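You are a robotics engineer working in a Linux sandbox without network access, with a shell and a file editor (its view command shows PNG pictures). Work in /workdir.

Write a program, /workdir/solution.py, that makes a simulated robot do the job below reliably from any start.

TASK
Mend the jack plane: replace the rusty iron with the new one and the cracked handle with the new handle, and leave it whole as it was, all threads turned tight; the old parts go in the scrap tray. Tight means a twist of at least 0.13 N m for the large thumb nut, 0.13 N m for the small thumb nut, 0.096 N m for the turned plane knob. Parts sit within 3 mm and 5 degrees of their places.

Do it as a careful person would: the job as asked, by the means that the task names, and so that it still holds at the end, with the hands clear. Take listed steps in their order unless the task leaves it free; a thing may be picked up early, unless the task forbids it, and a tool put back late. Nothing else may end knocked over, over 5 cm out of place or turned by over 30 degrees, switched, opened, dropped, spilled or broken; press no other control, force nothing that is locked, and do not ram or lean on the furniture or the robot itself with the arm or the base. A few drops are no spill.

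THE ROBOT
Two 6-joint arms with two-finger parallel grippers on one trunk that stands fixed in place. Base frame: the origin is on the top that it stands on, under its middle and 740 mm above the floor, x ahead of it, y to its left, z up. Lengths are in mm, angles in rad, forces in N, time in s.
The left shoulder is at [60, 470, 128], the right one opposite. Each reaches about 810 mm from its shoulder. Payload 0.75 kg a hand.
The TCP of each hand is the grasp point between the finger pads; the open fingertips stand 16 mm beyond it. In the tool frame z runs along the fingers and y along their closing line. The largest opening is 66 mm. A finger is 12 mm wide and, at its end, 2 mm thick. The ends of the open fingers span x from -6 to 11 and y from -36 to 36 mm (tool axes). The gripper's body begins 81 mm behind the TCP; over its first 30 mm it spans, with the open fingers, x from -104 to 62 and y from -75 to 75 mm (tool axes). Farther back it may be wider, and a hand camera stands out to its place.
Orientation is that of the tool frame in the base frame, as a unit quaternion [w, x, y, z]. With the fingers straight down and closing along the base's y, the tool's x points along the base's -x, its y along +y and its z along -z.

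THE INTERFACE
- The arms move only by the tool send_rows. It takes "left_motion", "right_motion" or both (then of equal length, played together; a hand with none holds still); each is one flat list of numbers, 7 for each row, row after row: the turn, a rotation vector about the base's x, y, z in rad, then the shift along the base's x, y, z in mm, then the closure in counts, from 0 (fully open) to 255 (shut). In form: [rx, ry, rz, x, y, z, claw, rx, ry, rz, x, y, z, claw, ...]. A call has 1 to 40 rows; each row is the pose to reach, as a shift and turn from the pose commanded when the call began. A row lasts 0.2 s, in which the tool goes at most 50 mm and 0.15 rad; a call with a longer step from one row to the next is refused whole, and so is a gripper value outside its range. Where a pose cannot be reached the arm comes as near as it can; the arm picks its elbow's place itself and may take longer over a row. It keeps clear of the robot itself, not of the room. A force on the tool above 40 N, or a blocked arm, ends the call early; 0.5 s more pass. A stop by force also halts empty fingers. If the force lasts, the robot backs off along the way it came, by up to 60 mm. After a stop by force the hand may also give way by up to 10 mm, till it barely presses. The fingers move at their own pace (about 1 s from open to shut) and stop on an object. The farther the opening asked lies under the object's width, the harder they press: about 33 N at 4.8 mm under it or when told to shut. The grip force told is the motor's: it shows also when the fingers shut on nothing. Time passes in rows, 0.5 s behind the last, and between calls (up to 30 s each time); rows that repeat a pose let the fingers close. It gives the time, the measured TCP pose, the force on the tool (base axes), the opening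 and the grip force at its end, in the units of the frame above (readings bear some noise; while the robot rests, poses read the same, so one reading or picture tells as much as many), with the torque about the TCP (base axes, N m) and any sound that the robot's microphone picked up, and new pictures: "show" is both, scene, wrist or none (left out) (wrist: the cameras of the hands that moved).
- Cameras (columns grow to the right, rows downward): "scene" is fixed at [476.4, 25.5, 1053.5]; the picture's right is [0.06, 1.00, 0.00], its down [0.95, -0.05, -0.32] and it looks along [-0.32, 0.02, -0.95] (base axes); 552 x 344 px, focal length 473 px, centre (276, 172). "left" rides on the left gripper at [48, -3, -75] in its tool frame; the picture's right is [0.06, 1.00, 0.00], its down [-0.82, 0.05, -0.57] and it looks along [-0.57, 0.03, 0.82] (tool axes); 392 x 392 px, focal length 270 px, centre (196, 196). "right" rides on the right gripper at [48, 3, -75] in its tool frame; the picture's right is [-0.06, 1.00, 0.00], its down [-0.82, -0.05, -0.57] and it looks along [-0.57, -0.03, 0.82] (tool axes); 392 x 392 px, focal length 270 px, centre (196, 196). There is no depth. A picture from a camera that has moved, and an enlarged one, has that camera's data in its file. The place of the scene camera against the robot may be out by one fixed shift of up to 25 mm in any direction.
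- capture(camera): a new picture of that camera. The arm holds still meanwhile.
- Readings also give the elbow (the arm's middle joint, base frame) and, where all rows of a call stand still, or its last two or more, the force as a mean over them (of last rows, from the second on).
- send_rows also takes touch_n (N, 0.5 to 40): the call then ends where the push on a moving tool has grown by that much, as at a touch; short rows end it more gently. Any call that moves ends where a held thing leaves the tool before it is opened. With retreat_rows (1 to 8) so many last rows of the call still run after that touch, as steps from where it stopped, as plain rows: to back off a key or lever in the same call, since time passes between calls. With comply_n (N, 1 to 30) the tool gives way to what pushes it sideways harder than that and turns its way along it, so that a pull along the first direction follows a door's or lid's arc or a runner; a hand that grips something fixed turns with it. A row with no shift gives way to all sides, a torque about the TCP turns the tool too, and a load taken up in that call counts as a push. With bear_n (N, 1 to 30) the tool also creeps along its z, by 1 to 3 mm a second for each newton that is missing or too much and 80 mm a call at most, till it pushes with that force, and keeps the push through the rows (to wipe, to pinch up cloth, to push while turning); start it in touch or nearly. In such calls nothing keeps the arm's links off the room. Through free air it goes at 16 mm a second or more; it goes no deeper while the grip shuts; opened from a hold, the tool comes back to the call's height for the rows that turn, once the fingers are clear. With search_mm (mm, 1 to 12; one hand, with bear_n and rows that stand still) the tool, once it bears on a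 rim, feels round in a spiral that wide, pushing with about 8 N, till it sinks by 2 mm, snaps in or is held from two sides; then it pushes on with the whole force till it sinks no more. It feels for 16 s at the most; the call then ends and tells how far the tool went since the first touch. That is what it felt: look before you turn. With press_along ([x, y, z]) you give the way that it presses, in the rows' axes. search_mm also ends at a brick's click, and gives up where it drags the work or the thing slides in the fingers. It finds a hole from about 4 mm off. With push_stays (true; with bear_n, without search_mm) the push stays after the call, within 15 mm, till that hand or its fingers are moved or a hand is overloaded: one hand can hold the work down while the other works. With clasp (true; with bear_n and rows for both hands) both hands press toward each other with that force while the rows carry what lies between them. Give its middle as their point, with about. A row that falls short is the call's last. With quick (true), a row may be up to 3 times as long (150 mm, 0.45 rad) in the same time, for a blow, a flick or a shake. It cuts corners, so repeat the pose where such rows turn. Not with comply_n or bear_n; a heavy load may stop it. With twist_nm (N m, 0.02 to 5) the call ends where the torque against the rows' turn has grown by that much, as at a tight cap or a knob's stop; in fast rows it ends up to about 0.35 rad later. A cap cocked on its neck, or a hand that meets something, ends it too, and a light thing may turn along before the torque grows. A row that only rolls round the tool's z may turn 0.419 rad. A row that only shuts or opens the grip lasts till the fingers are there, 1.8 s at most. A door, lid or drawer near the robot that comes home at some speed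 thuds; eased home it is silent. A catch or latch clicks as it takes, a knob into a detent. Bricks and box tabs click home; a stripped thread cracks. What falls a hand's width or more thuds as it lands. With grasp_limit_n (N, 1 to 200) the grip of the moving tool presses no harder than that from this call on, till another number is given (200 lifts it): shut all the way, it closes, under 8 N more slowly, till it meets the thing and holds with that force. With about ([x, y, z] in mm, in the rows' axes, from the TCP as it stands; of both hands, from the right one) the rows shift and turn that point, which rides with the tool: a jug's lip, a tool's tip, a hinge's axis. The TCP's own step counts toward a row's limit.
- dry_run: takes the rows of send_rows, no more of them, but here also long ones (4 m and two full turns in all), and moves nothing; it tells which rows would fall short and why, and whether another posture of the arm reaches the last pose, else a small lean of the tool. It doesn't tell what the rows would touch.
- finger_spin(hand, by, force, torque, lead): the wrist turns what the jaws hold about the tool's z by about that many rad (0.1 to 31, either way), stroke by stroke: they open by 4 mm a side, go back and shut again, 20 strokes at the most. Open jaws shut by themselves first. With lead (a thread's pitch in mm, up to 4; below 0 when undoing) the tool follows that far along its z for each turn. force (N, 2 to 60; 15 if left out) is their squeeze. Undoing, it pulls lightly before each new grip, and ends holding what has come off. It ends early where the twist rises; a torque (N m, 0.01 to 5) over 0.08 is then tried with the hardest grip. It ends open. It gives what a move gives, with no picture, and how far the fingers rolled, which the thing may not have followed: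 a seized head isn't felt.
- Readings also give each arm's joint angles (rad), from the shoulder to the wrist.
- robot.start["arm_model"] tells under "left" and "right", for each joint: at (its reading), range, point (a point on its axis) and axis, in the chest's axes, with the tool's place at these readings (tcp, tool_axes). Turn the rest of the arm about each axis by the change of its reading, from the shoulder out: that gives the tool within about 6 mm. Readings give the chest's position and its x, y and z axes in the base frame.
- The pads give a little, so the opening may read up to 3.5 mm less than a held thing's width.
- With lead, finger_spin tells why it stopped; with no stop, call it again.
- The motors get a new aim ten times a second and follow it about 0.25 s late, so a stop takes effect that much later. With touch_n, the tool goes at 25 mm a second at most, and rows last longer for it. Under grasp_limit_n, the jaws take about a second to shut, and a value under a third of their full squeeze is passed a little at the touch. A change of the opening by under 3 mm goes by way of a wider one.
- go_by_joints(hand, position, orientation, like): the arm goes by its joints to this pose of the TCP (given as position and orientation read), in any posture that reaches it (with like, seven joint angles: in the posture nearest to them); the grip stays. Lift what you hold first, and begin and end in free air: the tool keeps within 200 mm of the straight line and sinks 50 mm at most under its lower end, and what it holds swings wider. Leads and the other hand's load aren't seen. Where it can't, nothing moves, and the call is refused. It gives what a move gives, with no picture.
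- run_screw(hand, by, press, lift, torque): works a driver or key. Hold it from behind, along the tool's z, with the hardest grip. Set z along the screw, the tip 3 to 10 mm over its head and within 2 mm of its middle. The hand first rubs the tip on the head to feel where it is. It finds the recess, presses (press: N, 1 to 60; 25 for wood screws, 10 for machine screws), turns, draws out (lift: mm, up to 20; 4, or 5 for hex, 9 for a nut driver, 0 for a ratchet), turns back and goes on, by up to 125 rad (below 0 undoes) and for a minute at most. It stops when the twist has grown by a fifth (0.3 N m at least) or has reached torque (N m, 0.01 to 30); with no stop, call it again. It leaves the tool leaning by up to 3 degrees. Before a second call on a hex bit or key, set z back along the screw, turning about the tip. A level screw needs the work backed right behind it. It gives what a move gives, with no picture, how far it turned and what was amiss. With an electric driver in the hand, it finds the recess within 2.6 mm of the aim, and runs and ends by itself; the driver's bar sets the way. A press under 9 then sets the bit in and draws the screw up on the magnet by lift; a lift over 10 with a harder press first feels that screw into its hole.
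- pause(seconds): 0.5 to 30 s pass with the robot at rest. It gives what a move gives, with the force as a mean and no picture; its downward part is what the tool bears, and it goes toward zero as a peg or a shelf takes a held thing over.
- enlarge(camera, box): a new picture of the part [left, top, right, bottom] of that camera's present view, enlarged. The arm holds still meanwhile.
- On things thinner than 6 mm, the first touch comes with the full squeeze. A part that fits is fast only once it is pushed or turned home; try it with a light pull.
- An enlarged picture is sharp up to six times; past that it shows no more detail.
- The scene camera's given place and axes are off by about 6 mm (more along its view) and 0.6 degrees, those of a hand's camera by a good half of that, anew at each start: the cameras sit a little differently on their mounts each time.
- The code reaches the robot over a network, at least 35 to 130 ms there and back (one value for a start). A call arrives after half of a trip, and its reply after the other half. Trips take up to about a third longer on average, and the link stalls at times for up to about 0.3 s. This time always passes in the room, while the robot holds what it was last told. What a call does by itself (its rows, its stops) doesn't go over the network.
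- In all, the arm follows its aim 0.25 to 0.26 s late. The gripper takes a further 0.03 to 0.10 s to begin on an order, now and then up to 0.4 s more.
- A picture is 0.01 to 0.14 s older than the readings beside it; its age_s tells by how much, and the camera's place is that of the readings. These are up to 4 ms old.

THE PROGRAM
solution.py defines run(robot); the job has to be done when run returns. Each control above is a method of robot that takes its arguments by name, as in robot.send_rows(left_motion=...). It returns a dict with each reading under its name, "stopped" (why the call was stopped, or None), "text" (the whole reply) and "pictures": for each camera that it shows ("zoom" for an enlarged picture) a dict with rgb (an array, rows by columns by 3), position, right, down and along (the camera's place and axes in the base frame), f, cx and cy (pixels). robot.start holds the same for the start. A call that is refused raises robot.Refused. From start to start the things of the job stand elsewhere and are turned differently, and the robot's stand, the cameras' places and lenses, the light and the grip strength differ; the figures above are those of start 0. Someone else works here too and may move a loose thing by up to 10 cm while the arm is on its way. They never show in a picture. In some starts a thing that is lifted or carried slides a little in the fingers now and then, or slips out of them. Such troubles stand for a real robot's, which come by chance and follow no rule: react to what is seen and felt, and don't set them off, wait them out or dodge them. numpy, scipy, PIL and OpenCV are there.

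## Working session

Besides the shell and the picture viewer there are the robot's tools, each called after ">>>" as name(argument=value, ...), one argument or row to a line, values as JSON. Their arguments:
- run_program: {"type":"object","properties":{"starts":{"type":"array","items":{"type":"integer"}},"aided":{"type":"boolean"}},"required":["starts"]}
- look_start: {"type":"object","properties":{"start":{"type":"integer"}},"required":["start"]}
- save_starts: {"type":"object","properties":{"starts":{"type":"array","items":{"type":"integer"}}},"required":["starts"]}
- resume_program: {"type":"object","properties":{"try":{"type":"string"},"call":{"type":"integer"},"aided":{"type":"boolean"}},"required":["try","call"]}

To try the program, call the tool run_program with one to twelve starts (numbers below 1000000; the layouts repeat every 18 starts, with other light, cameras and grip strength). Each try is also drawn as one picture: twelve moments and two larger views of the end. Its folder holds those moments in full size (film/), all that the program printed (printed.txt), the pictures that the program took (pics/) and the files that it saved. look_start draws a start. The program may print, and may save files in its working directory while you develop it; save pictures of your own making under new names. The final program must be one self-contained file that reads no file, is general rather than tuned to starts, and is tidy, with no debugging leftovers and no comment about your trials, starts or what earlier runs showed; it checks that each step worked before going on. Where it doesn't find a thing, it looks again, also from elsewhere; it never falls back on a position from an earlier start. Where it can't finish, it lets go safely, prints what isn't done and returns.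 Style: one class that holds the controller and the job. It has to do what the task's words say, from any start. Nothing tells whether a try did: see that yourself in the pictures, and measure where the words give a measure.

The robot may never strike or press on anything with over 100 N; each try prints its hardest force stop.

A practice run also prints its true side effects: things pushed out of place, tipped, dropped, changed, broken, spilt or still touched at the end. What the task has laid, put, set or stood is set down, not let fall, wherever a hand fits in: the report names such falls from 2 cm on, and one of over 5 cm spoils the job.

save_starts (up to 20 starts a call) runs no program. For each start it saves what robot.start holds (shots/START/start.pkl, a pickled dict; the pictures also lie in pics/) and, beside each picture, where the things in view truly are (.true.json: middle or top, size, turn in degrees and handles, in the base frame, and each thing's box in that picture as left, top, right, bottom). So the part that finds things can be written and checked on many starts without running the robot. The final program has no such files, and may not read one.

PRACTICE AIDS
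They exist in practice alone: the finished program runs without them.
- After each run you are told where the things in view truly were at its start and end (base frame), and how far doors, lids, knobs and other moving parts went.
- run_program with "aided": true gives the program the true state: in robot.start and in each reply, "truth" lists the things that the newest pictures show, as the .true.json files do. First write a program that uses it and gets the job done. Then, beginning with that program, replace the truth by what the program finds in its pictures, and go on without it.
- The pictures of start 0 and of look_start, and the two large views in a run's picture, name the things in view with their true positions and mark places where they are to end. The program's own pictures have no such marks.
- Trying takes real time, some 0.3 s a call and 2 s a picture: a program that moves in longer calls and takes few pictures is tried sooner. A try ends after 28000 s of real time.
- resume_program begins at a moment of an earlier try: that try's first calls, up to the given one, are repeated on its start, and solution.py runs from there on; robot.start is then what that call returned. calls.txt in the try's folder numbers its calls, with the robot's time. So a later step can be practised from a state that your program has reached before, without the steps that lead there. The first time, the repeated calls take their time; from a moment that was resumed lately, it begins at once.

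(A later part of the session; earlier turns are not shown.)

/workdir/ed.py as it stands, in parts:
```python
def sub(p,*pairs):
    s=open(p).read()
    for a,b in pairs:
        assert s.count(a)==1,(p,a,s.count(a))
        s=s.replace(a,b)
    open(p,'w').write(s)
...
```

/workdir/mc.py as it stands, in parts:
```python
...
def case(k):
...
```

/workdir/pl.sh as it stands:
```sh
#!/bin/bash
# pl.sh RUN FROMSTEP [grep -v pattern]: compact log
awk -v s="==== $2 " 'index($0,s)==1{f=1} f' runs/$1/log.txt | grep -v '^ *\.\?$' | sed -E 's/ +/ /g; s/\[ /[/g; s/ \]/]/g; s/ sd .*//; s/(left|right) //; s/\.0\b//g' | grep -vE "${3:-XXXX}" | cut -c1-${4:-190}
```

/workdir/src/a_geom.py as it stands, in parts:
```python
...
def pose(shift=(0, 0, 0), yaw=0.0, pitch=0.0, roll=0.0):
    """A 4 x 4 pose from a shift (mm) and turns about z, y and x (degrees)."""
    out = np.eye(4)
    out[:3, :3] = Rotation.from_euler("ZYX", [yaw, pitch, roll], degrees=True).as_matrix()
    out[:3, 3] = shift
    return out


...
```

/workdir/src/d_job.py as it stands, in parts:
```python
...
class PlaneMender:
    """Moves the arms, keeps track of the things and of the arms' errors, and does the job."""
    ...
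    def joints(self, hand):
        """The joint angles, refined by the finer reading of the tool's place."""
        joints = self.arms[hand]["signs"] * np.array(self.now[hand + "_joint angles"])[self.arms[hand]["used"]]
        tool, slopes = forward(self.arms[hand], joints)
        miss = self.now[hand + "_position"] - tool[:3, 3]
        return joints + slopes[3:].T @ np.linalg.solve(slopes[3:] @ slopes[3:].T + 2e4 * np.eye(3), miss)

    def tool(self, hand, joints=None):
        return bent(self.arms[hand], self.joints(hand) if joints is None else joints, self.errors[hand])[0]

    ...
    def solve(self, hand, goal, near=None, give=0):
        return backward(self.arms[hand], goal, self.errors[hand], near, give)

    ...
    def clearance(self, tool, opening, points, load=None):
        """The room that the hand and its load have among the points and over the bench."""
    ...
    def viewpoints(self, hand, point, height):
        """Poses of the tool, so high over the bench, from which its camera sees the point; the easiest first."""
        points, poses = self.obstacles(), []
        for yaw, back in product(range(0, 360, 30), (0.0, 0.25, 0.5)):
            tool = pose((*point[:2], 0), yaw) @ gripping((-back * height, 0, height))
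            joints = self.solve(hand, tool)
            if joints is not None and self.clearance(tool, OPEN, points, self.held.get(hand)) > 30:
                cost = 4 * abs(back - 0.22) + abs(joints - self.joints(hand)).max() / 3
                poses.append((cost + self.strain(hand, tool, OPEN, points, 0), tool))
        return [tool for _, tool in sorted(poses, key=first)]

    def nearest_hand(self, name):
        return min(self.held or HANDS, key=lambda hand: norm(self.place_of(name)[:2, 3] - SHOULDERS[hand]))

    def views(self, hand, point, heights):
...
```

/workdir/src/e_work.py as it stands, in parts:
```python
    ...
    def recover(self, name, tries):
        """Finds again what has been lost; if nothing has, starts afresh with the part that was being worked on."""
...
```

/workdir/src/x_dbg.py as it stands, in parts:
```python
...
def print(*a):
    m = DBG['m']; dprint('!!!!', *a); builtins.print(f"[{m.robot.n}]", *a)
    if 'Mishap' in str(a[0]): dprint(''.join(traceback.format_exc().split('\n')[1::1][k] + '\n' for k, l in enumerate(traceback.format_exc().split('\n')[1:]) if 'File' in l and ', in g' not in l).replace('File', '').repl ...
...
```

```bash
cd /workdir && cat > /tmp/mcd.py <<'EOF'
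import sys; sys.path.insert(0,'/workdir'); k=int(sys.argv[1]); sys.argv=sys.argv[:2]
import mc, traceback
from mc import *
def attempt(m,step,name):
    for t in range(3):
        try:
            if t: m.recover(name,t)
            step(name); return True
        except RuntimeError as e:
            sys.stderr.write(f"{e} {[f'{f.name}:{f.lineno}' for f in traceback.extract_tb(e.__traceback__)][1:]} {m.out} tool {m.tool(m.busy)[:3,3] if m.busy else ''} {m.joints(m.busy) if m.busy else ''} held {list(m.held)}\n")
    pickle.dump({a:b for a,b in m.__dict__.items() if a!='robot'},open(f'/tmp/mc{k}.pkl','wb'))
    return False
PlaneMender.attempt=attempt
print(case(k))
EOF
export OMP_NUM_THREADS=1; (python3 /tmp/mcd.py 20 2>&1 | cut -c1-420) & (python3 /tmp/mcd.py 24 2>&1 | cut -c1-420); wait; python3 /tmp/mcd.py 71 2>&1 | cut -c1-420
```

```text
the left arm cannot reach its goal ['screw_on:1949', 'start_nut:1848', 'fetch:1738', 'lay_out:1727', '<genexpr>:1727', 'move:1705', 'pick:1667', 'approach:1583', 'glide:913'] ['smn:l52>(220,205)'] tool [202.39 208.89  63.96] [ 1.61 -0.07  2.6  -1.35  0.89  3.02] held []
the left arm cannot reach its goal ['screw_on:1949', 'start_nut:1848', 'fetch:1738', 'lay_out:1727', '<genexpr>:1727', 'move:1705', 'pick:1667', 'approach:1583', 'glide:913'] ['smn:l52>(220,205)', 'smn:l52>(220,205)'] tool [202.39 208.89  63.96] [ 1.61 -0.07  2.6  -1.35  0.89  3.02] held []
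the left arm cannot reach its goal ['screw_on:1949', 'start_nut:1848', 'fetch:1738', 'lay_out:1727', '<genexpr>:1727', 'move:1705', 'pick:1667', 'approach:1583', 'glide:913'] ['smn:l52>(220,205)', 'smn:l52>(220,205)', 'smn:l52>(220,205)'] tool [202.39 208.89  63.96] [ 1.61 -0.07  2.6  -1.35  0.89  3.02] held []
(False, '20 L16 small nut rest1 at [270. 188.] gap 60 cpu11 smn:l52>(220,205) smn:l52>(220,205) smn:l52>(220,205) ')
the left arm has no clear way ['scrap:1912', 'move:1705', 'pick:1667', 'approach:1581', 'travel:1018'] ['rui:l25>(40,245)'] tool [310. 430. 316.] [ 0.16 -0.31  1.6   0.    1.85  0.16] held []
the right arm has no clear way ['scrap:1912', 'move:1706', 'put:1683', 'travel:1018'] ['rui:l25>(40,245)', 'rui:r25>(40,230)'] tool [-84.07 -72.81  56.74] [-2.03  0.57  1.38 -0.23  1.56 -2.61] held ['right']
the right arm has no clear way ['scrap:1912', 'move:1706', 'put:1683', 'travel:1018'] ['rui:l25>(40,245)', 'rui:r25>(40,230)', 'rui:r25>(0,-170)', 'rui:r25>(40,230)'] tool [ -34.43 -204.42   56.74] [-2.21 -0.1   2.38 -0.57  0.88 -1.8 ] held ['right']
(False, '24 L7 rusty iron rest0 at [ -34. -102.] gap 21 cpu13 rui:l25>(40,245) rui:r25>(40,230) rui:r25>(0,-170) rui:r25>(40,230) ')
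there is no way to set the cap down ['fit:1924', 'fetch:1738', 'lay_out:1731'] [] tool   held []
there is no way to set the cap down ['fit:1924', 'fetch:1738', 'lay_out:1731'] [] tool [128.95  67.24 166.  ] [ 1.4   0.18  1.55  0.    1.41 -1.74] held []
there is no way to set the cap down ['fit:1924', 'fetch:1738', 'lay_out:1731'] [] tool [128.95  67.24 166.  ] [ 1.4   0.18  1.55  0.    1.41 -1.74] held []
(False, '71 L17 cap rest1 at [92. 67.] gap 29 cpu7 ')
```

```bash
cd /workdir && python3 - <<'EOF'
from ed import *
sub(E,('''        joints = self.solve(hand, tool)
        if joints is None or self.solve(hand, pose((0, 0, lift)) @ tool, joints) is None:
            return np.inf
        back = tool @ pose((0, 0, -70))
        room = min(self.clearance(way, opening, points)
                   for way in (tool, (tool + back) / 2, back, pose((0, 0, lift)) @ tool))
        if room < -1.5 or self.solve(hand, back, joints) is None:
            return np.inf
''','''        joints, back, above = self.solve(hand, tool), tool @ pose((0, 0, -70)), pose((0, 0, lift)) @ tool
        if joints is None:
            return np.inf
        room = min(self.clearance(way, opening, points) for way in (tool, (tool + back) / 2, back, above))
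        onward = (self.solve(hand, way, joints) for way in (back, above))
        if room < -1.5 or any(angles is None or abs(angles - joints).max() > 2 for angles in onward):
            return np.inf
'''))
EOF
./build.sh; export OMP_NUM_THREADS=1; K="20" python3 mc.py 1 | cut -c1-200; python3 sim.py 1 15 | cut -c1-200; ./build.sh src/x_dbg.py src/x_drop.py
```

```text
2036 solution.py
1 of 1
1 1070s cpu24 neh:l28>(140,305) l@l3.6 lan:l0>(200,55) cac:l0>(220,-45) rui:r12>(220,-230) nei:l0>(104,49) cac:l12>(104,50) lan:l0>(104,50) l@l3.6 s@l5.8 smn:l0>(180,130) crh:l0>(200,5) crh:r20>(115,-
15 1102s cpu25 neh:l8>(40,155) l@l5.8 lan:l0>(220,55) cac:l0>(260,155) rui:r12>(220,-230) nei:l0>(136,76) cac:l12>(136,76) lan:l0>(136,76) l@l5.8 s@l5.8 smn:l0>(240,155) crh:l0>(220,-20) crh:r20>(160,
2148 solution.py
```

>>> run_program(
  starts=[185,186,188,189,190,191,192,193,194,196,197,205],
  aided=true,
)

```text
start 185: the program ran to its end; ended at 1556 s after 740 calls; force stops 0; side effects: none; picture: runs/041_start185/film.png
truly, at the start (base frame, mm): jack plane middle [136.0, 35.0, 54.0], turned 94.0 degrees; new iron middle [227.0, 298.0, 14.0], turned 101.0 degrees; lever cap middle [137.0, 12.0, 26.0], turned 94.0 degrees; new handle middle [39.0, 89.0, 47.0], turned 176.0 degrees; turned plane knob middle [143.0, -85.0, 32.0], turned 94.0 degrees; large thumb nut middle [137.0, 19.0, 50.0], turned 94.0 degrees; small thumb nut middle [130.0, 132.0, 107.0], turned 94.0 degrees; rusty iron middle [137.0, 18.0, 16.0], turned 94.0 degrees; cracked handle middle [130.0, 132.0, 53.0], turned 94.0 degrees; scrap top [160.0, -230.0, 4.0], turned 90.0 degrees; iron rest middle [197.0, 293.0, 6.0], turned 101.0 degrees; scrap tray middle [160.0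, -230.0, 14.0], turned 90.0 degrees
truly, at the end (base frame, mm): jack plane middle [133.0, 51.0, 54.0], turned 94.0 degrees; new iron middle [134.0, 33.0, 16.0], turned 94.0 degrees; lever cap middle [134.0, 27.0, 26.0], turned 94.0 degrees; new handle middle [126.0, 148.0, 53.0], turned 94.0 degrees; turned plane knob middle [140.0, -69.0, 32.0], turned 94.0 degrees; large thumb nut middle [134.0, 35.0, 50.0], turned 127.0 degrees; small thumb nut middle [126.0, 148.0, 107.0], turned 134.0 degrees; rusty iron middle [223.0, -230.0, 6.0], turned 90.0 degrees; cracked handle middle [162.0, -241.0, 51.0], turned -90.0 degrees; scrap top [160.0, -230.0, 4.0], turned 90.0 degrees; iron rest middle [197.0, 293.0, 6.0], turned 101.0 degrees; scrap tray middle [160.0, -230.0, 14.0], turned 90.0 degrees
[245] Mishap: INJECTED drop of cap from [237.  61.  62.].
[470] Mishap: the left arm stopped in row 10 (left hand): the held thing left the tool; the commanded pose is now the measured one.
[740] The plane is mended.

start 186: the program ran to its end; ended at 1584 s after 778 calls; force stops 0; side effects: none; picture: runs/041_start186/film.png
truly, at the start (base frame, mm): jack plane middle [133.0, 35.0, 54.0], turned 104.0 degrees; new iron middle [266.0, 297.0, 14.0], turned 75.0 degrees; lever cap middle [138.0, 13.0, 26.0], turned 104.0 degrees; new handle middle [269.0, 170.0, 47.0], turned -165.0 degrees; turned plane knob middle [161.0, -82.0, 32.0], turned 104.0 degrees; large thumb nut middle [137.0, 19.0, 50.0], turned 104.0 degrees; small thumb nut middle [110.0, 130.0, 107.0], turned 104.0 degrees; rusty iron middle [137.0, 18.0, 16.0], turned 104.0 degrees; cracked handle middle [110.0, 130.0, 53.0], turned 104.0 degrees; scrap top [160.0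, -230.0, 4.0], turned 90.0 degrees; iron rest middle [237.0, 305.0, 6.0], turned 75.0 degrees; scrap tray middle [160.0, -230.0, 14.0], turned 90.0 degrees
truly, at the end (base frame, mm): jack plane middle [129.0, 45.0, 54.0], turned 103.0 degrees; new iron middle [134.0, 29.0, 16.0], turned 104.0 degrees; lever cap middle [135.0, 23.0, 26.0], turned 104.0 degrees; new handle middle [107.0, 140.0, 53.0], turned 104.0 degrees; turned plane knob middle [157.0, -71.0, 32.0], turned 103.0 degrees; large thumb nut middle [133.0, 30.0, 50.0], turned 154.0 degrees; small thumb nut middle [107.0, 141.0, 107.0], turned 126.0 degrees; rusty iron middle [204.0, -226.0, 6.0], turned -90.0 degrees; cracked handle middle [116.0, -244.0, 51.0], turned 180.0 degrees; scrap top [160.0, -230.0, 4.0], turned 90.0 degrees; iron rest middle [236.0, 305.0, 6.0], turned 75.0 degrees; scrap tray middle [160.0, -230.0, 14.0], turned 90.0 degrees
[556] Mishap: INJECTED drop of small nut from [207. 296.  92.].
[778] The plane is mended.

start 188: the program ran to its end; ended at 1933 s after 896 calls; force stops 1, the hardest at 46 N; side effects: none; picture: runs/041_start188/film.png
truly, at the start (base frame, mm): jack plane middle [135.0, 18.0, 54.0], turned 102.0 degrees; new iron middle [242.0, 252.0, 14.0], turned 69.0 degrees; lever cap middle [140.0, -4.0, 26.0], turned 102.0 degrees; new handle middle [275.0, -43.0, 47.0], turned 35.0 degrees; turned plane knob middle [160.0, -100.0, 32.0], turned 102.0 degrees; large thumb nut middle [139.0, 2.0, 50.0], turned 102.0 degrees; small thumb nut middle [116.0, 114.0, 107.0], turned 102.0 degrees; rusty iron middle [139.0, 1.0, 16.0], turned 102.0 degrees; cracked handle middle [116.0, 114.0, 53.0], turned 102.0 degrees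; scrap top [210.0, -280.0, 4.0], turned 90.0 degrees; scrap tray middle [210.0, -280.0, 14.0], turned 90.0 degrees; iron rest middle [214.0, 263.0, 6.0], turned 69.0 degrees
truly, at the end (base frame, mm): jack plane middle [135.0, 26.0, 54.0], turned 101.0 degrees; new iron middle [138.0, 10.0, 16.0], turned 101.0 degrees; lever cap middle [140.0, 3.0, 26.0], turned 101.0 degrees; new handle middle [117.0, 122.0, 53.0], turned 101.0 degrees; turned plane knob middle [157.0, -92.0, 32.0], turned 101.0 degrees; large thumb nut middle [138.0, 10.0, 50.0], turned 110.0 degrees; small thumb nut middle [117.0, 122.0, 107.0], turned -148.0 degrees; rusty iron middle [273.0, -278.0, 6.0], turned -90.0 degrees; cracked handle middle [165.0, -240.0, 51.0], turned 180.0 degrees; scrap top [210.0, -280.0, 4.0], turned 90.0 degrees; scrap tray middle [210.0, -280.0, 14.0], turned 90.0 degrees; iron rest middle [214.0, 263.0, 6.0], turned 69.0 degrees
[187] Mishap: the right arm stopped in row 7 (right hand): the force on the tool passed its limit at 46 N (the readings are from after the stop); the commanded pose is now the measured one.
[219] Mishap: the right arm has no clear way.
[237] Mishap: the right arm has no clear way.
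[352] Mishap: INJECTED drop of cap from [205.  22.  66.].
[441] Mishap: INJECTED drop of large nut from [235. 107.  51.].
[683] Mishap: INJECTED drop of new handle from [312.  49.  84.].
[896] The plane is mended.

start 189: the program ran to its end; ended at 1721 s after 794 calls; force stops 0; side effects: none; picture: runs/041_start189/film.png
truly, at the start (base frame, mm): jack plane middle [161.0, 48.0, 54.0], turned 75.0 degrees; new iron middle [186.0, 310.0, 14.0], turned 72.0 degrees; lever cap middle [155.0, 26.0, 26.0], turned 75.0 degrees; new handle middle [2.0, 132.0, 47.0], turned -26.0 degrees; turned plane knob middle [130.0, -68.0, 32.0], turned 75.0 degrees; large thumb nut middle [157.0, 33.0, 50.0], turned 75.0 degrees; small thumb nut middle [187.0, 143.0, 107.0], turned 75.0 degrees; rusty iron middle [157.0, 32.0, 16.0], turned 75.0 degrees; cracked handle middle [187.0, 143.0, 53.0], turned 75.0 degrees; scrap tray middle [160.0, -230.0, 14.0], turned 90.0 degrees; iron rest middle [158.0, 319.0, 6.0], turned 72.0 degrees
truly, at the end (base frame, mm): jack plane middle [160.0, 55.0, 54.0], turned 74.0 degrees; new iron middle [155.0, 38.0, 16.0], turned 73.0 degrees; lever cap middle [154.0, 32.0, 26.0], turned 74.0 degrees; new handle middle [188.0, 148.0, 53.0], turned 74.0 degrees; turned plane knob middle [127.0, -60.0, 32.0], turned 74.0 degrees; large thumb nut middle [156.0, 40.0, 50.0], turned 94.0 degrees; small thumb nut middle [188.0, 149.0, 107.0], turned 70.0 degrees; rusty iron middle [210.0, -229.0, 6.0], turned -90.0 degrees; cracked handle middle [118.0, -246.0, 16.0], turned -90.0 degrees; scrap top [160.0, -230.0, 4.0], turned 90.0 degrees; iron rest middle [158.0, 319.0, 6.0], turned 72.0 degrees; scrap tray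 middle [160.0, -230.0, 14.0], turned 90.0 degrees
[262] Mishap: INJECTED drop of cap from [ 91. 168. 127.].
[540] Mishap: INJECTED drop of cracked handle from [ 184. -119.   75.].
[794] The plane is mended.

start 190: the program ran to its end; ended at 1750 s after 833 calls; force stops 0; side effects: none; picture: runs/041_start190/film.png
truly, at the start (base frame, mm): jack plane middle [169.0, 76.0, 54.0], turned 87.0 degrees; new iron middle [267.0, 362.0, 14.0], turned 101.0 degrees; lever cap middle [168.0, 53.0, 26.0], turned 87.0 degrees; new handle middle [48.0, 234.0, 47.0], turned 34.0 degrees; turned plane knob middle [164.0, -44.0, 32.0], turned 87.0 degrees; large thumb nut middle [168.0, 60.0, 50.0], turned 87.0 degrees; small thumb nut middle [174.0, 174.0, 107.0], turned 87.0 degrees; rusty iron middle [168.0, 59.0, 16.0], turned 87.0 degrees; cracked handle middle [174.0, 174.0, 53.0], turned 87.0 degrees; scrap top [160.0, -230.0, 4.0], turned 90.0 degrees; iron rest middle [237.0, 356.0, 6.0], turned 101.0 degrees; scrap tray middle [160.0, -230.0, 14.0], turned 90.0 degrees
truly, at the end (base frame, mm): jack plane middle [168.0, 82.0, 54.0], turned 83.0 degrees; new iron middle [166.0, 65.0, 16.0], turned 83.0 degrees; lever cap middle [166.0, 59.0, 26.0], turned 84.0 degrees; new handle middle [180.0, 179.0, 53.0], turned 83.0 degrees; turned plane knob middle [154.0, -37.0, 32.0], turned 83.0 degrees; large thumb nut middle [166.0, 66.0, 50.0], turned -68.0 degrees; small thumb nut middle [179.0, 179.0, 107.0], turned -119.0 degrees; rusty iron middle [99.0, -233.0, 6.0], turned 90.0 degrees; cracked handle middle [205.0, -190.0, 51.0], turned 0.0 degrees; scrap top [160.0, -230.0, 4.0], turned 90.0 degrees; iron rest middle [238.0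, 356.0, 6.0], turned 101.0 degrees; scrap tray middle [160.0, -230.0, 14.0], turned 90.0 degrees
[311] Mishap: INJECTED drop of large nut from [252.  56. 134.].
[621] Mishap: INJECTED drop of small nut from [174. 181. 133.].
[833] The plane is mended.

start 191: the program ran to its end; ended at 527 s after 204 calls; force stops 0; side effects: none; picture: runs/041_start191/film.png
truly, at the start (base frame, mm): jack plane middle [150.0, 79.0, 54.0], turned 78.0 degrees; new iron middle [183.0, 350.0, 14.0], turned 108.0 degrees; lever cap middle [145.0, 57.0, 26.0], turned 78.0 degrees; new handle middle [20.0, 242.0, 47.0], turned -101.0 degrees; turned plane knob middle [125.0, -39.0, 32.0], turned 78.0 degrees; large thumb nut middle [147.0, 63.0, 50.0], turned 78.0 degrees; small thumb nut middle [171.0, 174.0, 107.0], turned 78.0 degrees; rusty iron middle [147.0, 62.0, 16.0], turned 78.0 degrees; cracked handle middle [171.0, 174.0, 53.0], turned 78.0 degrees; scrap top [160.0, -230.0, 4.0], turned 90.0 degrees; iron rest middle [154.0, 341.0, 6.0], turned 108.0 degrees; scrap tray middle [160.0, -230.0, 14.0], turned 90.0 degrees
truly, at the end (base frame, mm): jack plane middle [150.0, 81.0, 54.0], turned 78.0 degrees; new iron middle [183.0, 350.0, 14.0], turned 108.0 degrees; lever cap middle [146.0, 59.0, 26.0], turned 78.0 degrees; new handle middle [20.0, 242.0, 47.0], turned -101.0 degrees; turned plane knob middle [125.0, -36.0, 32.0], turned 78.0 degrees; large thumb nut middle [147.0, 65.0, 56.0], turned -137.0 degrees; small thumb nut middle [172.0, 177.0, 107.0], turned 78.0 degrees; rusty iron middle [147.0, 64.0, 16.0], turned 78.0 degrees; cracked handle middle [172.0, 177.0, 53.0], turned 78.0 degrees; scrap top [160.0, -230.0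, 4.0], turned 90.0 degrees; iron rest middle [154.0, 341.0, 6.0], turned 108.0 degrees; scrap tray middle [160.0, -230.0, 14.0], turned 90.0 degrees
[132] Mishap: the left arm stopped in row 1 (left hand): the held thing left the tool; the commanded pose is now the measured one.
[138] Mishap: the large nut is not seen in the fingers.
[143] Mishap: the large nut is not seen in the fingers.
[148] Mishap: the large nut is not seen in the fingers.
[153] Mishap: the large nut is not seen in the fingers.
[158] Mishap: the large nut is not seen in the fingers.
[163] Mishap: the large nut is not seen in the fingers.
[165] Mishap: the large nut is not seen in the fingers.
[170] Mishap: the large nut is not seen in the fingers.
[175] Mishap: the large nut is not seen in the fingers.
[180] Mishap: the large nut is not seen in the fingers.
[185] Mishap: the large nut is not seen in the fingers.
[190] Mishap: the large nut is not seen in the fingers.
[195] Mishap: the large nut is not seen in the fingers.
[204] Not done: set aside large nut, set aside cap, scrap rusty iron, fit new iron, fit cap, screw on large nut, set aside small nut, scrap cracked handle, fit new handle, screw on small nut, screw on knob, screw on large nut.

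start 192: the program ran to its end; ended at 2063 s after 1010 calls; force stops 0; side effects: none; picture: runs/041_start192/film.png
truly, at the start (base frame, mm): jack plane middle [114.0, -17.0, 54.0], turned 82.0 degrees; new iron middle [115.0, 311.0, 14.0], turned 84.0 degrees; lever cap middle [111.0, -40.0, 26.0], turned 82.0 degrees; new handle middle [-5.0, 156.0, 47.0], turned -178.0 degrees; turned plane knob middle [97.0, -136.0, 32.0], turned 82.0 degrees; large thumb nut middle [112.0, -33.0, 50.0], turned 82.0 degrees; small thumb nut middle [128.0, 80.0, 107.0], turned 82.0 degrees; rusty iron middle [112.0, -34.0, 16.0], turned 82.0 degrees; cracked handle middle [128.0, 80.0, 53.0], turned 82.0 degrees; scrap top [160.0, -280.0, 4.0], turned 90.0 degrees; scrap tray middle [160.0, -280.0, 14.0], turned 90.0 degrees; iron rest middle [85.0, 314.0, 6.0], turned 84.0 degrees
truly, at the end (base frame, mm): jack plane middle [114.0, -21.0, 54.0], turned 79.0 degrees; new iron middle [109.0, -38.0, 16.0], turned 79.0 degrees; lever cap middle [109.0, -44.0, 26.0], turned 79.0 degrees; new handle middle [132.0, 75.0, 53.0], turned 79.0 degrees; turned plane knob middle [90.0, -139.0, 32.0], turned 79.0 degrees; large thumb nut middle [110.0, -37.0, 50.0], turned -91.0 degrees; small thumb nut middle [132.0, 75.0, 107.0], turned -163.0 degrees; rusty iron middle [207.0, -278.0, 6.0], turned 90.0 degrees; cracked handle middle [116.0, -239.0, 51.0], turned -180.0 degrees; scrap top [160.0, -280.0, 4.0], turned 90.0 degrees; scrap tray middle [160.0, -280.0, 14.0], turned 90.0 degrees; iron rest middle [85.0, 314.0, 6.0], turned 84.0 degrees
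[258] Mishap: INJECTED drop of new iron from [107. 270. 146.].
[343] Mishap: the left arm cannot reach its goal.
[370] Mishap: INJECTED drop of cap from [249. -59.  59.].
[428] Mishap: the large nut is not where it was.
[460] Mishap: INJECTED drop of large nut from [180. -10.  45.].
[736] Mishap: INJECTED drop of new handle from [123. 230.  98.].
[1010] The plane is mended.

start 193: the program ran to its end; ended at 1908 s after 968 calls; force stops 0; side effects: none; picture: runs/041_start193/film.png
truly, at the start (base frame, mm): jack plane middle [164.0, 83.0, 54.0], turned 107.0 degrees; new iron middle [301.0, 309.0, 14.0], turned 82.0 degrees; lever cap middle [170.0, 61.0, 26.0], turned 107.0 degrees; new handle middle [127.0, 333.0, 47.0], turned -109.0 degrees; turned plane knob middle [198.0, -32.0, 32.0], turned 107.0 degrees; large thumb nut middle [168.0, 67.0, 50.0], turned 107.0 degrees; small thumb nut middle [135.0, 176.0, 107.0], turned 107.0 degrees; rusty iron middle [168.0, 67.0, 16.0], turned 107.0 degrees; cracked handle middle [135.0, 176.0, 53.0], turned 107.0 degrees; iron rest middle [272.0, 313.0, 6.0], turned 82.0 degrees; scrap tray middle [210.0, -230.0, 14.0], turned 90.0 degrees
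truly, at the end (base frame, mm): jack plane middle [162.0, 95.0, 54.0], turned 105.0 degrees; new iron middle [166.0, 78.0, 15.0], turned 105.0 degrees; lever cap middle [168.0, 72.0, 26.0], turned 105.0 degrees; new handle middle [137.0, 189.0, 53.0], turned 105.0 degrees; turned plane knob middle [193.0, -21.0, 32.0], turned 105.0 degrees; large thumb nut middle [166.0, 79.0, 50.0], turned -145.0 degrees; small thumb nut middle [137.0, 189.0, 107.0], turned -155.0 degrees; rusty iron middle [274.0, -229.0, 6.0], turned 90.0 degrees; cracked handle middle [210.0, -244.0, 51.0], turned 90.0 degrees; scrap top [210.0, -230.0, 4.0], turned 90.0 degrees; iron rest middle [272.0, 313.0, 6.0], turned 82.0 degrees; scrap tray middle [210.0, -230.0, 14.0], turned 90.0 degrees
[249] Mishap: INJECTED drop of cap from [227. 190.  62.].
[319] Mishap: INJECTED drop of large nut from [304.  89.  52.].
[577] Mishap: INJECTED drop of cracked handle from [ 305. -101.   58.].
[636] Mishap: INJECTED drop of new handle from [148. 276.  77.].
[968] The plane is mended.

start 194: the program ran to its end; ended at 1630 s after 816 calls; force stops 0; side effects: none; picture: runs/041_start194/film.png
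truly, at the start (base frame, mm): jack plane middle [109.0, 36.0, 54.0], turned 99.0 degrees; new iron middle [103.0, 286.0, 14.0], turned 112.0 degrees; lever cap middle [113.0, 14.0, 26.0], turned 99.0 degrees; new handle middle [240.0, 95.0, 47.0], turned 114.0 degrees; turned plane knob middle [128.0, -82.0, 32.0], turned 99.0 degrees; large thumb nut middle [112.0, 20.0, 50.0], turned 99.0 degrees; small thumb nut middle [94.0, 133.0, 107.0], turned 99.0 degrees; rusty iron middle [112.0, 20.0, 16.0], turned 99.0 degrees; cracked handle middle [94.0, 133.0, 53.0], turned 99.0 degrees; scrap top [160.0, -230.0, 4.0], turned 90.0 degrees; scrap tray middle [160.0, -230.0, 14.0], turned 90.0 degrees; iron rest middle [76.0, 274.0, 6.0], turned 112.0 degrees
truly, at the end (base frame, mm): jack plane middle [108.0, 45.0, 54.0], turned 99.0 degrees; new iron middle [111.0, 28.0, 15.0], turned 99.0 degrees; lever cap middle [112.0, 23.0, 26.0], turned 99.0 degrees; new handle middle [93.0, 141.0, 53.0], turned 99.0 degrees; turned plane knob middle [126.0, -74.0, 32.0], turned 99.0 degrees; large thumb nut middle [110.0, 29.0, 50.0], turned -9.0 degrees; small thumb nut middle [92.0, 142.0, 107.0], turned -178.0 degrees; rusty iron middle [222.0, -234.0, 6.0], turned 90.0 degrees; cracked handle middle [161.0, -244.0, 51.0], turned -90.0 degrees; scrap top [160.0, -230.0, 4.0], turned 90.0 degrees; scrap tray middle [160.0, -230.0, 14.0], turned 90.0 degrees; iron rest middle [76.0, 274.0, 6.0], turned 113.0 degrees
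[245] Mishap: INJECTED drop of new iron from [ 69. 242. 144.].
[816] The plane is mended.

start 196: the program ran to its end; ended at 1754 s after 867 calls; force stops 0; side effects: none; picture: runs/041_start196/film.png
truly, at the start (base frame, mm): jack plane middle [198.0, -7.0, 54.0], turned 97.0 degrees; new iron middle [209.0, 346.0, 14.0], turned 106.0 degrees; lever cap middle [201.0, -29.0, 26.0], turned 97.0 degrees; new handle middle [58.0, 128.0, 47.0], turned -160.0 degrees; turned plane knob middle [214.0, -126.0, 32.0], turned 97.0 degrees; large thumb nut middle [200.0, -23.0, 50.0], turned 97.0 degrees; small thumb nut middle [185.0, 90.0, 107.0], turned 97.0 degrees; rusty iron middle [200.0, -23.0, 16.0], turned 97.0 degrees; cracked handle middle [185.0, 90.0, 53.0], turned 97.0 degrees; scrap tray middle [210.0, -280.0, 14.0], turned 90.0 degrees; iron rest middle [180.0, 337.0, 6.0], turned 106.0 degrees
truly, at the end (base frame, mm): jack plane middle [196.0, -1.0, 54.0], turned 96.0 degrees; new iron middle [197.0, -18.0, 16.0], turned 96.0 degrees; lever cap middle [199.0, -24.0, 26.0], turned 96.0 degrees; new handle middle [186.0, 96.0, 53.0], turned 97.0 degrees; turned plane knob middle [209.0, -120.0, 32.0], turned 96.0 degrees; large thumb nut middle [198.0, -17.0, 50.0], turned -175.0 degrees; small thumb nut middle [185.0, 96.0, 107.0], turned -12.0 degrees; rusty iron middle [260.0, -279.0, 6.0], turned -91.0 degrees; cracked handle middle [167.0, -238.0, 51.0], turned 179.0 degrees; scrap top [210.0, -280.0, 4.0], turned 90.0 degrees; iron rest middle [180.0, 337.0, 6.0], turned 106.0 degrees; scrap tray middle [210.0, -280.0, 14.0], turned 90.0 degrees
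[534] Mishap: INJECTED drop of new handle from [182. 236. 109.].
[615] Mishap: INJECTED drop of small nut from [277. 102. 132.].
[867] The plane is mended.

start 197: the program ran to its end; ended at 1842 s after 876 calls; force stops 0; side effects: none; picture: runs/041_start197/film.png
truly, at the start (base frame, mm): jack plane middle [166.0, 23.0, 54.0], turned 77.0 degrees; new iron middle [184.0, 303.0, 14.0], turned 64.0 degrees; lever cap middle [161.0, 2.0, 26.0], turned 77.0 degrees; new handle middle [10.0, 128.0, 47.0], turned 116.0 degrees; turned plane knob middle [140.0, -94.0, 32.0], turned 77.0 degrees; large thumb nut middle [162.0, 8.0, 50.0], turned 77.0 degrees; small thumb nut middle [187.0, 119.0, 107.0], turned 77.0 degrees; rusty iron middle [162.0, 7.0, 16.0], turned 77.0 degrees; cracked handle middle [187.0, 119.0, 53.0], turned 77.0 degrees; scrap top [160.0, -280.0, 4.0], turned 90.0 degrees; iron rest middle [157.0, 316.0, 6.0], turned 64.0 degrees; scrap tray middle [160.0, -280.0, 14.0], turned 90.0 degrees
truly, at the end (base frame, mm): jack plane middle [165.0, 33.0, 54.0], turned 74.0 degrees; new iron middle [160.0, 16.0, 15.0], turned 73.0 degrees; lever cap middle [159.0, 10.0, 26.0], turned 74.0 degrees; new handle middle [193.0, 126.0, 53.0], turned 74.0 degrees; turned plane knob middle [131.0, -83.0, 32.0], turned 74.0 degrees; large thumb nut middle [160.0, 17.0, 50.0], turned -19.0 degrees; small thumb nut middle [192.0, 127.0, 107.0], turned -168.0 degrees; rusty iron middle [209.0, -277.0, 6.0], turned 90.0 degrees; cracked handle middle [116.0, -238.0, 51.0], turned 179.0 degrees; scrap top [160.0, -280.0, 4.0], turned 90.0 degrees; iron rest middle [157.0, 316.0, 6.0], turned 64.0 degrees; scrap tray middle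 [160.0, -280.0, 14.0], turned 90.0 degrees
[210] Mishap: INJECTED drop of new iron from [212. 113. 161.].
[344] Mishap: INJECTED drop of large nut from [211.   3. 131.].
[876] The plane is mended.

start 205: the program ran to its end; ended at 1673 s after 792 calls; force stops 0; side effects: none; picture: runs/041_start205/film.png
truly, at the start (base frame, mm): jack plane middle [111.0, -23.0, 54.0], turned -94.0 degrees; new iron middle [36.0, -264.0, 14.0], turned -114.0 degrees; lever cap middle [113.0, -1.0, 26.0], turned -94.0 degrees; new handle middle [208.0, -319.0, 47.0], turned 31.0 degrees; turned plane knob middle [120.0, 96.0, 32.0], turned -94.0 degrees; large thumb nut middle [113.0, -7.0, 50.0], turned -94.0 degrees; small thumb nut middle [104.0, -121.0, 107.0], turned -94.0 degrees; rusty iron middle [113.0, -7.0, 16.0], turned -94.0 degrees; cracked handle middle [104.0, -121.0, 53.0], turned -94.0 degrees; scrap top [40.0, 230.0, 4.0], turned -90.0 degrees; plane leaflet middle [333.0, 23.0, 133.0], turned -90.0 degrees; scrap tray middle [40.0, 230.0, 14.0], turned -90.0 degrees; iron rest middle [63.0, -277.0, 6.0], turned -114.0 degrees
truly, at the end (base frame, mm): jack plane middle [108.0, -38.0, 54.0], turned -95.0 degrees; new iron middle [110.0, -20.0, 15.0], turned -95.0 degrees; lever cap middle [110.0, -15.0, 26.0], turned -96.0 degrees; new handle middle [100.0, -135.0, 53.0], turned -95.0 degrees; turned plane knob middle [119.0, 82.0, 32.0], turned -95.0 degrees; large thumb nut middle [109.0, -22.0, 50.0], turned 14.0 degrees; small thumb nut middle [99.0, -136.0, 107.0], turned -170.0 degrees; rusty iron middle [101.0, 230.0, 6.0], turned -90.0 degrees; cracked handle middle [-4.0, 185.0, 51.0], turned 179.0 degrees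; scrap top [40.0, 230.0, 4.0], turned -90.0 degrees; iron rest middle [63.0, -277.0, 6.0], turned -114.0 degrees
[261] Mishap: INJECTED drop of cap from [ 176. -179.  129.].
[792] The plane is mended.
```

```bash
cd /workdir && ./pl.sh 041_start191 3 'zzz' 220 | awk '/\[12[0-9]-/{f=1} f' | head -50
```

```text
[120-121 t361] roll True j5 2.892 lag 0.008 Tz -0.04 F [0.6, -2.5, 1.2] turns 4.62
[121-122 t363] glide at [153. 63. 74.] miss [-1.1 -0.2 -0.1] [0.8 -3.3 6.9] F [-0.4, 1.8, -17.8] w 28.4
[121-123 t364] tug False F [-0.1, 2.3, 2.5]
[124-125 t369] roll True j5 -2.890 lag -0.010 Tz 0.03 F [0.5, -1.2, 1.1] turns 5.54
 fit o040 confirm plane share 0.82 step [-0. -0. -0.2] [2.3 0.4 0.]
[125-126 t370] look plane jack plan [150, 81, 54] 78 0 | large thu [147, 65, 55] -103 0
[126-127 t371] settle at [153. 66. 67.] miss [-0. -0.1 0.3] [-0.6 -0. 0.8] F [0.1, 1, -1.2] w 42.2
[127-128 t372] close large nut w 28.3 G 30.3
[128-129 t377] roll True j5 2.889 lag 0.011 Tz -0.02 F [0.1, 0.4, -0.7] turns 5.54
[129-130 t378] glide at [154. 65. 74.] miss [0.2 0. -0.4] [-0.1 0.1 0.9] F [-0.5, -1.1, -3.2] w 28.3
[130-131 t380] glide at [154. 65. 82.] miss [0.1 -0. -0.1] [-0.1 1. 0.2] F [-0.4, 0.2, -3.1] w 0
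[129-131 t380] tug True F [-0.4, 0.2, -3.1]
[131-131 t380] take large nut [-0.44 0.23 18.06]
 [132] send_rows {} STOP stopped in row 1 (hand): the held thing left the tool; the commanded pose is now the measured one
!!!! Mishap: the arm stopped in row 1 (left hand): the held thing left the tool; the commanded pose is now the measured one.
 "", line 1997, in attempt
 "", line 1902, in set_aside
 "", line 1838, in unscrew
 "", line 1610, in rise
 "", line 896, in play
 "", line 2146, in send
 "", line 881, in send
---- recover large nut set()
[132-133 t382] anchor [153.63 64.42 82.39] F [0.3, -0.4, 0.3]
[133-134 t384] glide at [154. 64. 98.] miss [0.1 -0.1 0.] [0.1 0.4 -0.1] F [-0.8, -0.9, 0.1] w 0
[134-135 t385] glide at [154. 64. 98.] miss [0.1 0. 0.] [-0.6 0.3 -0.3] F [-0.2, 1.1, -1.5] w 0
[135-135 t385] plan large nut None
[135-135 t385] plan large nut tool tilt 0 -> [240. 55. 0.] y-90 t0
[135-137 t396] travel at [240. 55. 63.] miss [0.2 0.2 0.1] [0.6 0.3 -1.1] F [0.1, -0.5, -0.5] w 0
 fit o041 inspect share 0.02 step [-0. -0. -0.] [0. -0. 1.2]
 fit o042 inspect share 0.33 step [0.1 -0.5 -0.] [0.4 -0.1 14.6]
!!!! Mishap: the large nut is not seen in the fingers.
 "", line 1996, in attempt
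 "", line 2118, in recover
 "", line 1986, in recover
 "", line 1726, in lay_out
 "", line 1726, in <genexpr>
 "", line 1705, in move
 "", line 1688, in put
 "", line 1156, in inspect
---- recover large nut set()
[138-139 t400] glide at [239. 55. 80.] miss [0.1 0.1 -0.] [-0.7 1.1 -0.6] F [1.6, -2.9, -0.2] w 0
[139-140 t402] glide at [239. 55. 92.] miss [-0. 0. -0.] [-0.5 1. 0.] F [1.2, -2.8, -0.4] w 0
[140-141 t404] glide at [239. 55. 104.] miss [0. 0. -0.] [-0.2 0.4 -0.2] F [0.4, 0.8, -1.5] w 0
[141-141 t404] plan large nut None
[141-141 t404] plan large nut tool tilt 1 -> [240. 55. 0.] y-90 t0
[141-142 t406] travel at [240. 55. 63.] miss [0.3 0.2 -0.1] [-1.2 0.4 -1.4] F [0.5, -1.1, 0.1] w 0
 fit o043 inspect share 0.03 step [0. -0. 0.] [0. -0. 0.8]
 fit o044 inspect share 0.34 step [0.1 -0.6 -0.] [0.4 0. 14.7]
!!!! Mishap: the large nut is not seen in the fingers.
```

```bash
cd /workdir && ./pl.sh 041_start188 5 'zzz' 220 | head -90
```

```text
==== 5 scrap rusty iron call 165 t 426.9 real 04:06:54
[165-165 t427] plan rusty iron tool tilt 12 -> [271.1 -289.5 6.] y-90.3 t0.1
[166-167 t434] travel at [310. 430. 316.] miss [-0.2 -0.1 -0.] [1. 0.1 -1.2] F [2.7, -0.3, 2] w 56.7
[166-168 t440] travel at [136. 36. 104.] miss [0.2 0. -0.3] [-2. 1.7 -0.] F [-0.3, -3.2, -2.6] w 60.6
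 fit o052 confirm plane share 0.96 step [-0.2 -0.2 -0.2] [-1.6 1.5 2.6]
[168-169 t440] look plane jack plan [135, 21, 54] 102 0 | rusty iro [138, 4, 16] 102 12
[169-170 t442] glide at [134. 41. 70.] miss [0.2 -0.1 -0.2] [-2.1 0.9 -0.1] F [-0.9, -2.3, -0.9] w 60.6
[170-171 t444] settle at [134. 41. 70.] miss [0.1 -0.7 0.3] [-0.3 0.5 -0.5] F [0.6, 1.5, 0] w 60.6
 fit o053 confirm plane share 0.96 step [-0.1 0. 0.1] [-0.3 0.4 0.]
[171-172 t444] look plane jack plan [135, 21, 54] 102 0 | rusty iro [138, 4, 16] 102 12
[172-173 t447] glide at [132. 48. 36.] miss [0.2 -0.2 -0.3] [-0.5 1.1 1.4] F [0.5, 0.9, -0.9] w 60.6
 fit o054 confirm plane share 0.95 step [-0. 0. -0.2] [-0.3 -0. -0.]
[173-174 t448] look plane jack plan [135, 21, 54] 102 0 | rusty iro [138, 4, 16] 102 12
[174-175 t449] settle at [132. 48. 36.] miss [-0.2 -0.4 -0.2] [0.3 0.4 -0.7] F [-1, -1.8, -1.6] w 60.6
[175-176 t451] close rusty iron w 46.2 G 32.9
[176-176 t451] take rusty iron [51.07 -0.19 10.9]
[176-177 t453] glide at [132. 48. 53.] miss [0.2 -0. 0.1] [0.5 0. 1.9] F [0.8, 2.3, -1.9] w 46.2
[177-178 t455] glide at [132. 48. 66.] miss [0.5 -0.2 0.] [0.7 -0.2 2.2] F [0.3, 0.4, -3.1] w 46.2
[178-179 t457] glide at [132. 48. 79.] miss [0.3 -0.1 -0.] [0.5 0.1 2.3] F [1.1, 3.5, -2.1] w 46.2
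[179-180 t460] glide at [132. 48. 91.] miss [0.4 -0.2 -0.] [0.8 0.5 3.] F [-0.4, 1.9, -2.3] w 46.2
 fit o055 inspect share 1.00 step [0. 0.4 0.3] [0.3 0. 0.3]
[181-183 t477] travel at [271. -340. 67.] miss [-0.6 0.3 0.3] [-2.1 -0.1 -2.9] F [-1.3, -0.8, -2.2] w 46.2
 fit o056 inspect share 0.99 step [0. 0.3 0.1] [0.1 -0. 0.1]
 fit o057 confirm tray share 0.66 step [0.1 0.1 0.] [-2.3 1.4 -5.2]
[183-184 t478] look tray rusty iro [273, -287, 57] -90 1 | scrap tra [210, -280, 14] 90 0 grip [0.1 0.7 0.5] [50.7 -0.2 10.5] h 48.1
[184-185 t481] glide at [271. -339. 28.] miss [-0.6 0.3 0.2] [-0.7 -2.6 -2.8] F [-2, -0.6, -1.9] w 46.2
[185-186 t482] settle at [271. -339. 28.] miss [-0. 0.2 0.6] [-0.2 -1.1 -1.9] F [0, -0.7, -2.1] w 46.2
 [187] send_rows {} STOP stops so far: 1, the hardest at 46 N / stopped in row 7 (hand): the force on the tool passed its limit at 46 N (the readings are from after the stop); the commanded pose is now the measured one
!!!! Mishap: the arm stopped in row 7 (right hand): the force on the tool passed its limit at 46 N (the readings are from after the stop); the commanded pose is now the measured one.
 "", line 1997, in attempt
 "", line 1911, in scrap
 "", line 1705, in move
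 "", line 1692, in put
 "", line 896, in play
 "", line 2146, in send
 "", line 881, in send
---- recover rusty iron set()
[187-188 t485] anchor [271.95 -338.3 28.44] F [0, 0.5, -2.5]
[188-189 t487] glide at [272. -338. 44.] miss [-0.1 -0. 0.] [-0.1 -0.3 0.6] F [-0.2, -0.1, -2.6] w 46.2
[189-190 t489] glide at [272. -338. 56.] miss [-0.1 -0.1 -0.3] [-0. -0.5 1.2] F [-1.4, 0.2, -3.5] w 46.2
[190-191 t491] glide at [272. -338. 68.] miss [-0.2 -0.2 -0.] [0.8 -0.4 0.9] F [0.5, 0.1, -3.2] w 46.2
[191-191 t491] plan rusty iron None
[191-191 t491] plan rusty iron tool tilt 1 -> [280. -470. 2.] y45 t0
[191-193 t503] travel at [316. -434. 63.] miss [0.1 0.3 -0.] [-1.5 0.5 -0.4] F [0.5, 0, -2.5] w 46.2
 fit o058 inspect share 0.99 step [-0.1 -0.2 0.] [0. -0. -0.3]
[194-195 t506] glide at [316. -434. 24.] miss [-0.1 0.2 -0.2] [-1.8 1. -1.5] F [0.3, 0.4, -2.4] w 46.2
[195-196 t508] settle at [316. -434. 24.] miss [0.1 -0.4 -0.1] [0.1 1.3 -1.5] F [-1.4, -0.4, -3.5] w 46.2
[196-197 t510] glide at [316. -434. 16.] miss [-0.1 0.2 -0.7] [-1.2 -0.5 -6.7] F [-11, -2.1, 27.7] w 46.5
[199-200 t514] glide at [317. -434. 69.] miss [0.2 -0. -0.1] [-0.1 -0.2 1.6] F [-0.7, 0.5, -1.1] w 59.6
 fit o059 confirm rusty iron share 1.00 step [-0. -0.1 0.6] [0.4 -0.2 6.2]
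[200-201 t515] look rusty iron rusty iro [287, -466, 2] 46 0
[202-203 t520] travel at [310. -430. 316.] miss [0.1 0. -0.2] [0.7 2.3 1.] F [-0.4, -0.7, -1.1] w 59.6
[202-204 t526] travel at [209. 138. 296.] miss [0.3 0.3 -0.] [1.6 -1.7 -1.] F [-0.4, 0.9, -1.1] w 65.4
[205-205 t527] candidates plane [136.9 18.4 0.3] y101.2 t0.5 TRUE jack plan [135, 21, 54] 102 0
 fit o060 confirm plane share 0.87 step [0.2 0.2 -0.1] [0.2 -0.1 0.4]
[206-207 t532] travel at [163. 64. 216.] miss [0.2 0.1 -0.1] [-0.8 -1.5 -3.6] F [-0.2, 0.7, 0.4] w 65.4
 fit o061 confirm plane share 0.87 step [0. 0.2 0.1] [-0.7 -0.3 -0.3]
[208-209 t538] travel at [117. 57. 186.] miss [-0. 0.1 0.2] [0.4 -0.2 1.1] F [0.1, -0.4, 0.3] w 65.4
 fit o062 confirm plane share 0.91 step [-0.2 0.2 -0.1] [-0.3 -0.2 0.4]
[210-211 t544] travel at [101. 20. 166.] miss [-0.1 -0. -0.1] [0.8 0.3 -0.5] F [0.6, -0.9, 0.6] w 65.4
 fit o063 confirm plane share 0.81 step [0. -0.1 0.] [-0.2 -0.3 0.]
[205-212 t544] study plane True [138.1 20.8 -0.] y101.4 t0 fitted False TRUE jack plan [135, 21, 54] 102 0
[213-214 t551] travel at [310. 430. 316.] miss [-0.2 0.2 -0.] [-2.2 0.8 -0.2] F [2.1, -0.5, 2] w 65.4
[213-215 t558] travel at [317. -410. 296.] miss [0.1 0.2 -0.] [0.8 -0.9 -0.8] F [0.7, -0.3, 0.2] w 66.1
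[216-216 t558] candidates rusty iron [286. -471.4 2.1] y45.3 t2.2 ; [288.4 -468.3 17.9] y45.2 t5.2 ; [286.2 -471.2 1.3] y-134.5 t1.6 TRUE rusty iro [287, -466, 2] 46 0
 fit o064 confirm rusty iron share 1.00 step [0.3 0.2 -0.] [0.2 0. 0.4]
[217-218 t562] travel at [329. -446. 216.] miss [-0.1 0.1 -0.] [-1.4 -0.4 -1.4] F [2, -0.4, 0.7] w 66.1
 fit o065 confirm rusty iron share 0.99 step [-0.1 -0.3 0.3] [-0.9 0.7 -0.2]
!!!! Mishap: the arm has no clear way.
 "", line 1996, in attempt
 "", line 2118, in recover
 "", line 1989, in recover
 "", line 1369, in search
 "", line 1296, in study
 "", line 1198, in views
 "", line 1018, in travel
---- recover rusty iron {'rusty iron'}
[220-221 t574] travel at [310. -430. 316.] miss [0.1 0.2 -0.2] [0.3 -0.1 -1.5] F [-0.3, 1.4, -1] w 66.1
[220-222 t579] travel at [138. 91. 296.] miss [0.3 0.2 -0.] [2.1 -0.2 -0.9] F [0.1, -1.6, -0.2] w 65.4
[223-223 t579] candidates plane [137. 20.6 -1.] y101.2 t0.2 TRUE jack plan [135, 21, 54] 102 0
 fit o066 confirm plane share 0.95 step [0.1 0.1 -0.] [0.4 -0.1 -0.3]
[224-225 t584] travel at [137. 71. 216.] miss [0.3 0.2 0.] [-0. -2. -3.4] F [-0.4, 0.1, 0.5] w 65.4
 fit o067 confirm plane share 0.94 step [-0.1 0.1 0.] [-0.4 -0.7 0.2]
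[226-227 t590] travel at [101. 43. 186.] miss [0.1 0.1 0.1] [2. -0.3 -0.8] F [-0.7, 0.4, -0.5] w 65.4
 fit o068 confirm plane share 0.83 step [0. 0. -0.] [-0.4 -0.2 -0.4]
[228-229 t596] travel at [105. 3. 166.] miss [-0.3 -0. -0.1] [0.9 -0.4 0.6] F [0.2, 0.6, 0] w 65.4
 fit o069 confirm plane share 0.78 step [-0.1 -0. 0.] [0.1 -0.1 0.3]
[223-230 t597] study plane True [137.3 21.1 -0.] y101.2 t0 fitted False TRUE jack plan [135, 21, 54] 102 0
[231-232 t604] travel at [310. 430. 316.] miss [-0.2 0.2 0.] [-0.3 1.1 0.8] F [0.4, 0.8, -1.2] w 65.4
[231-233 t611] travel at [317. -410. 296.] miss [0.1 0.1 -0.1] [0.3 0.4 -1.5] F [0.1, -0.1, -1.1] w 66.1
```

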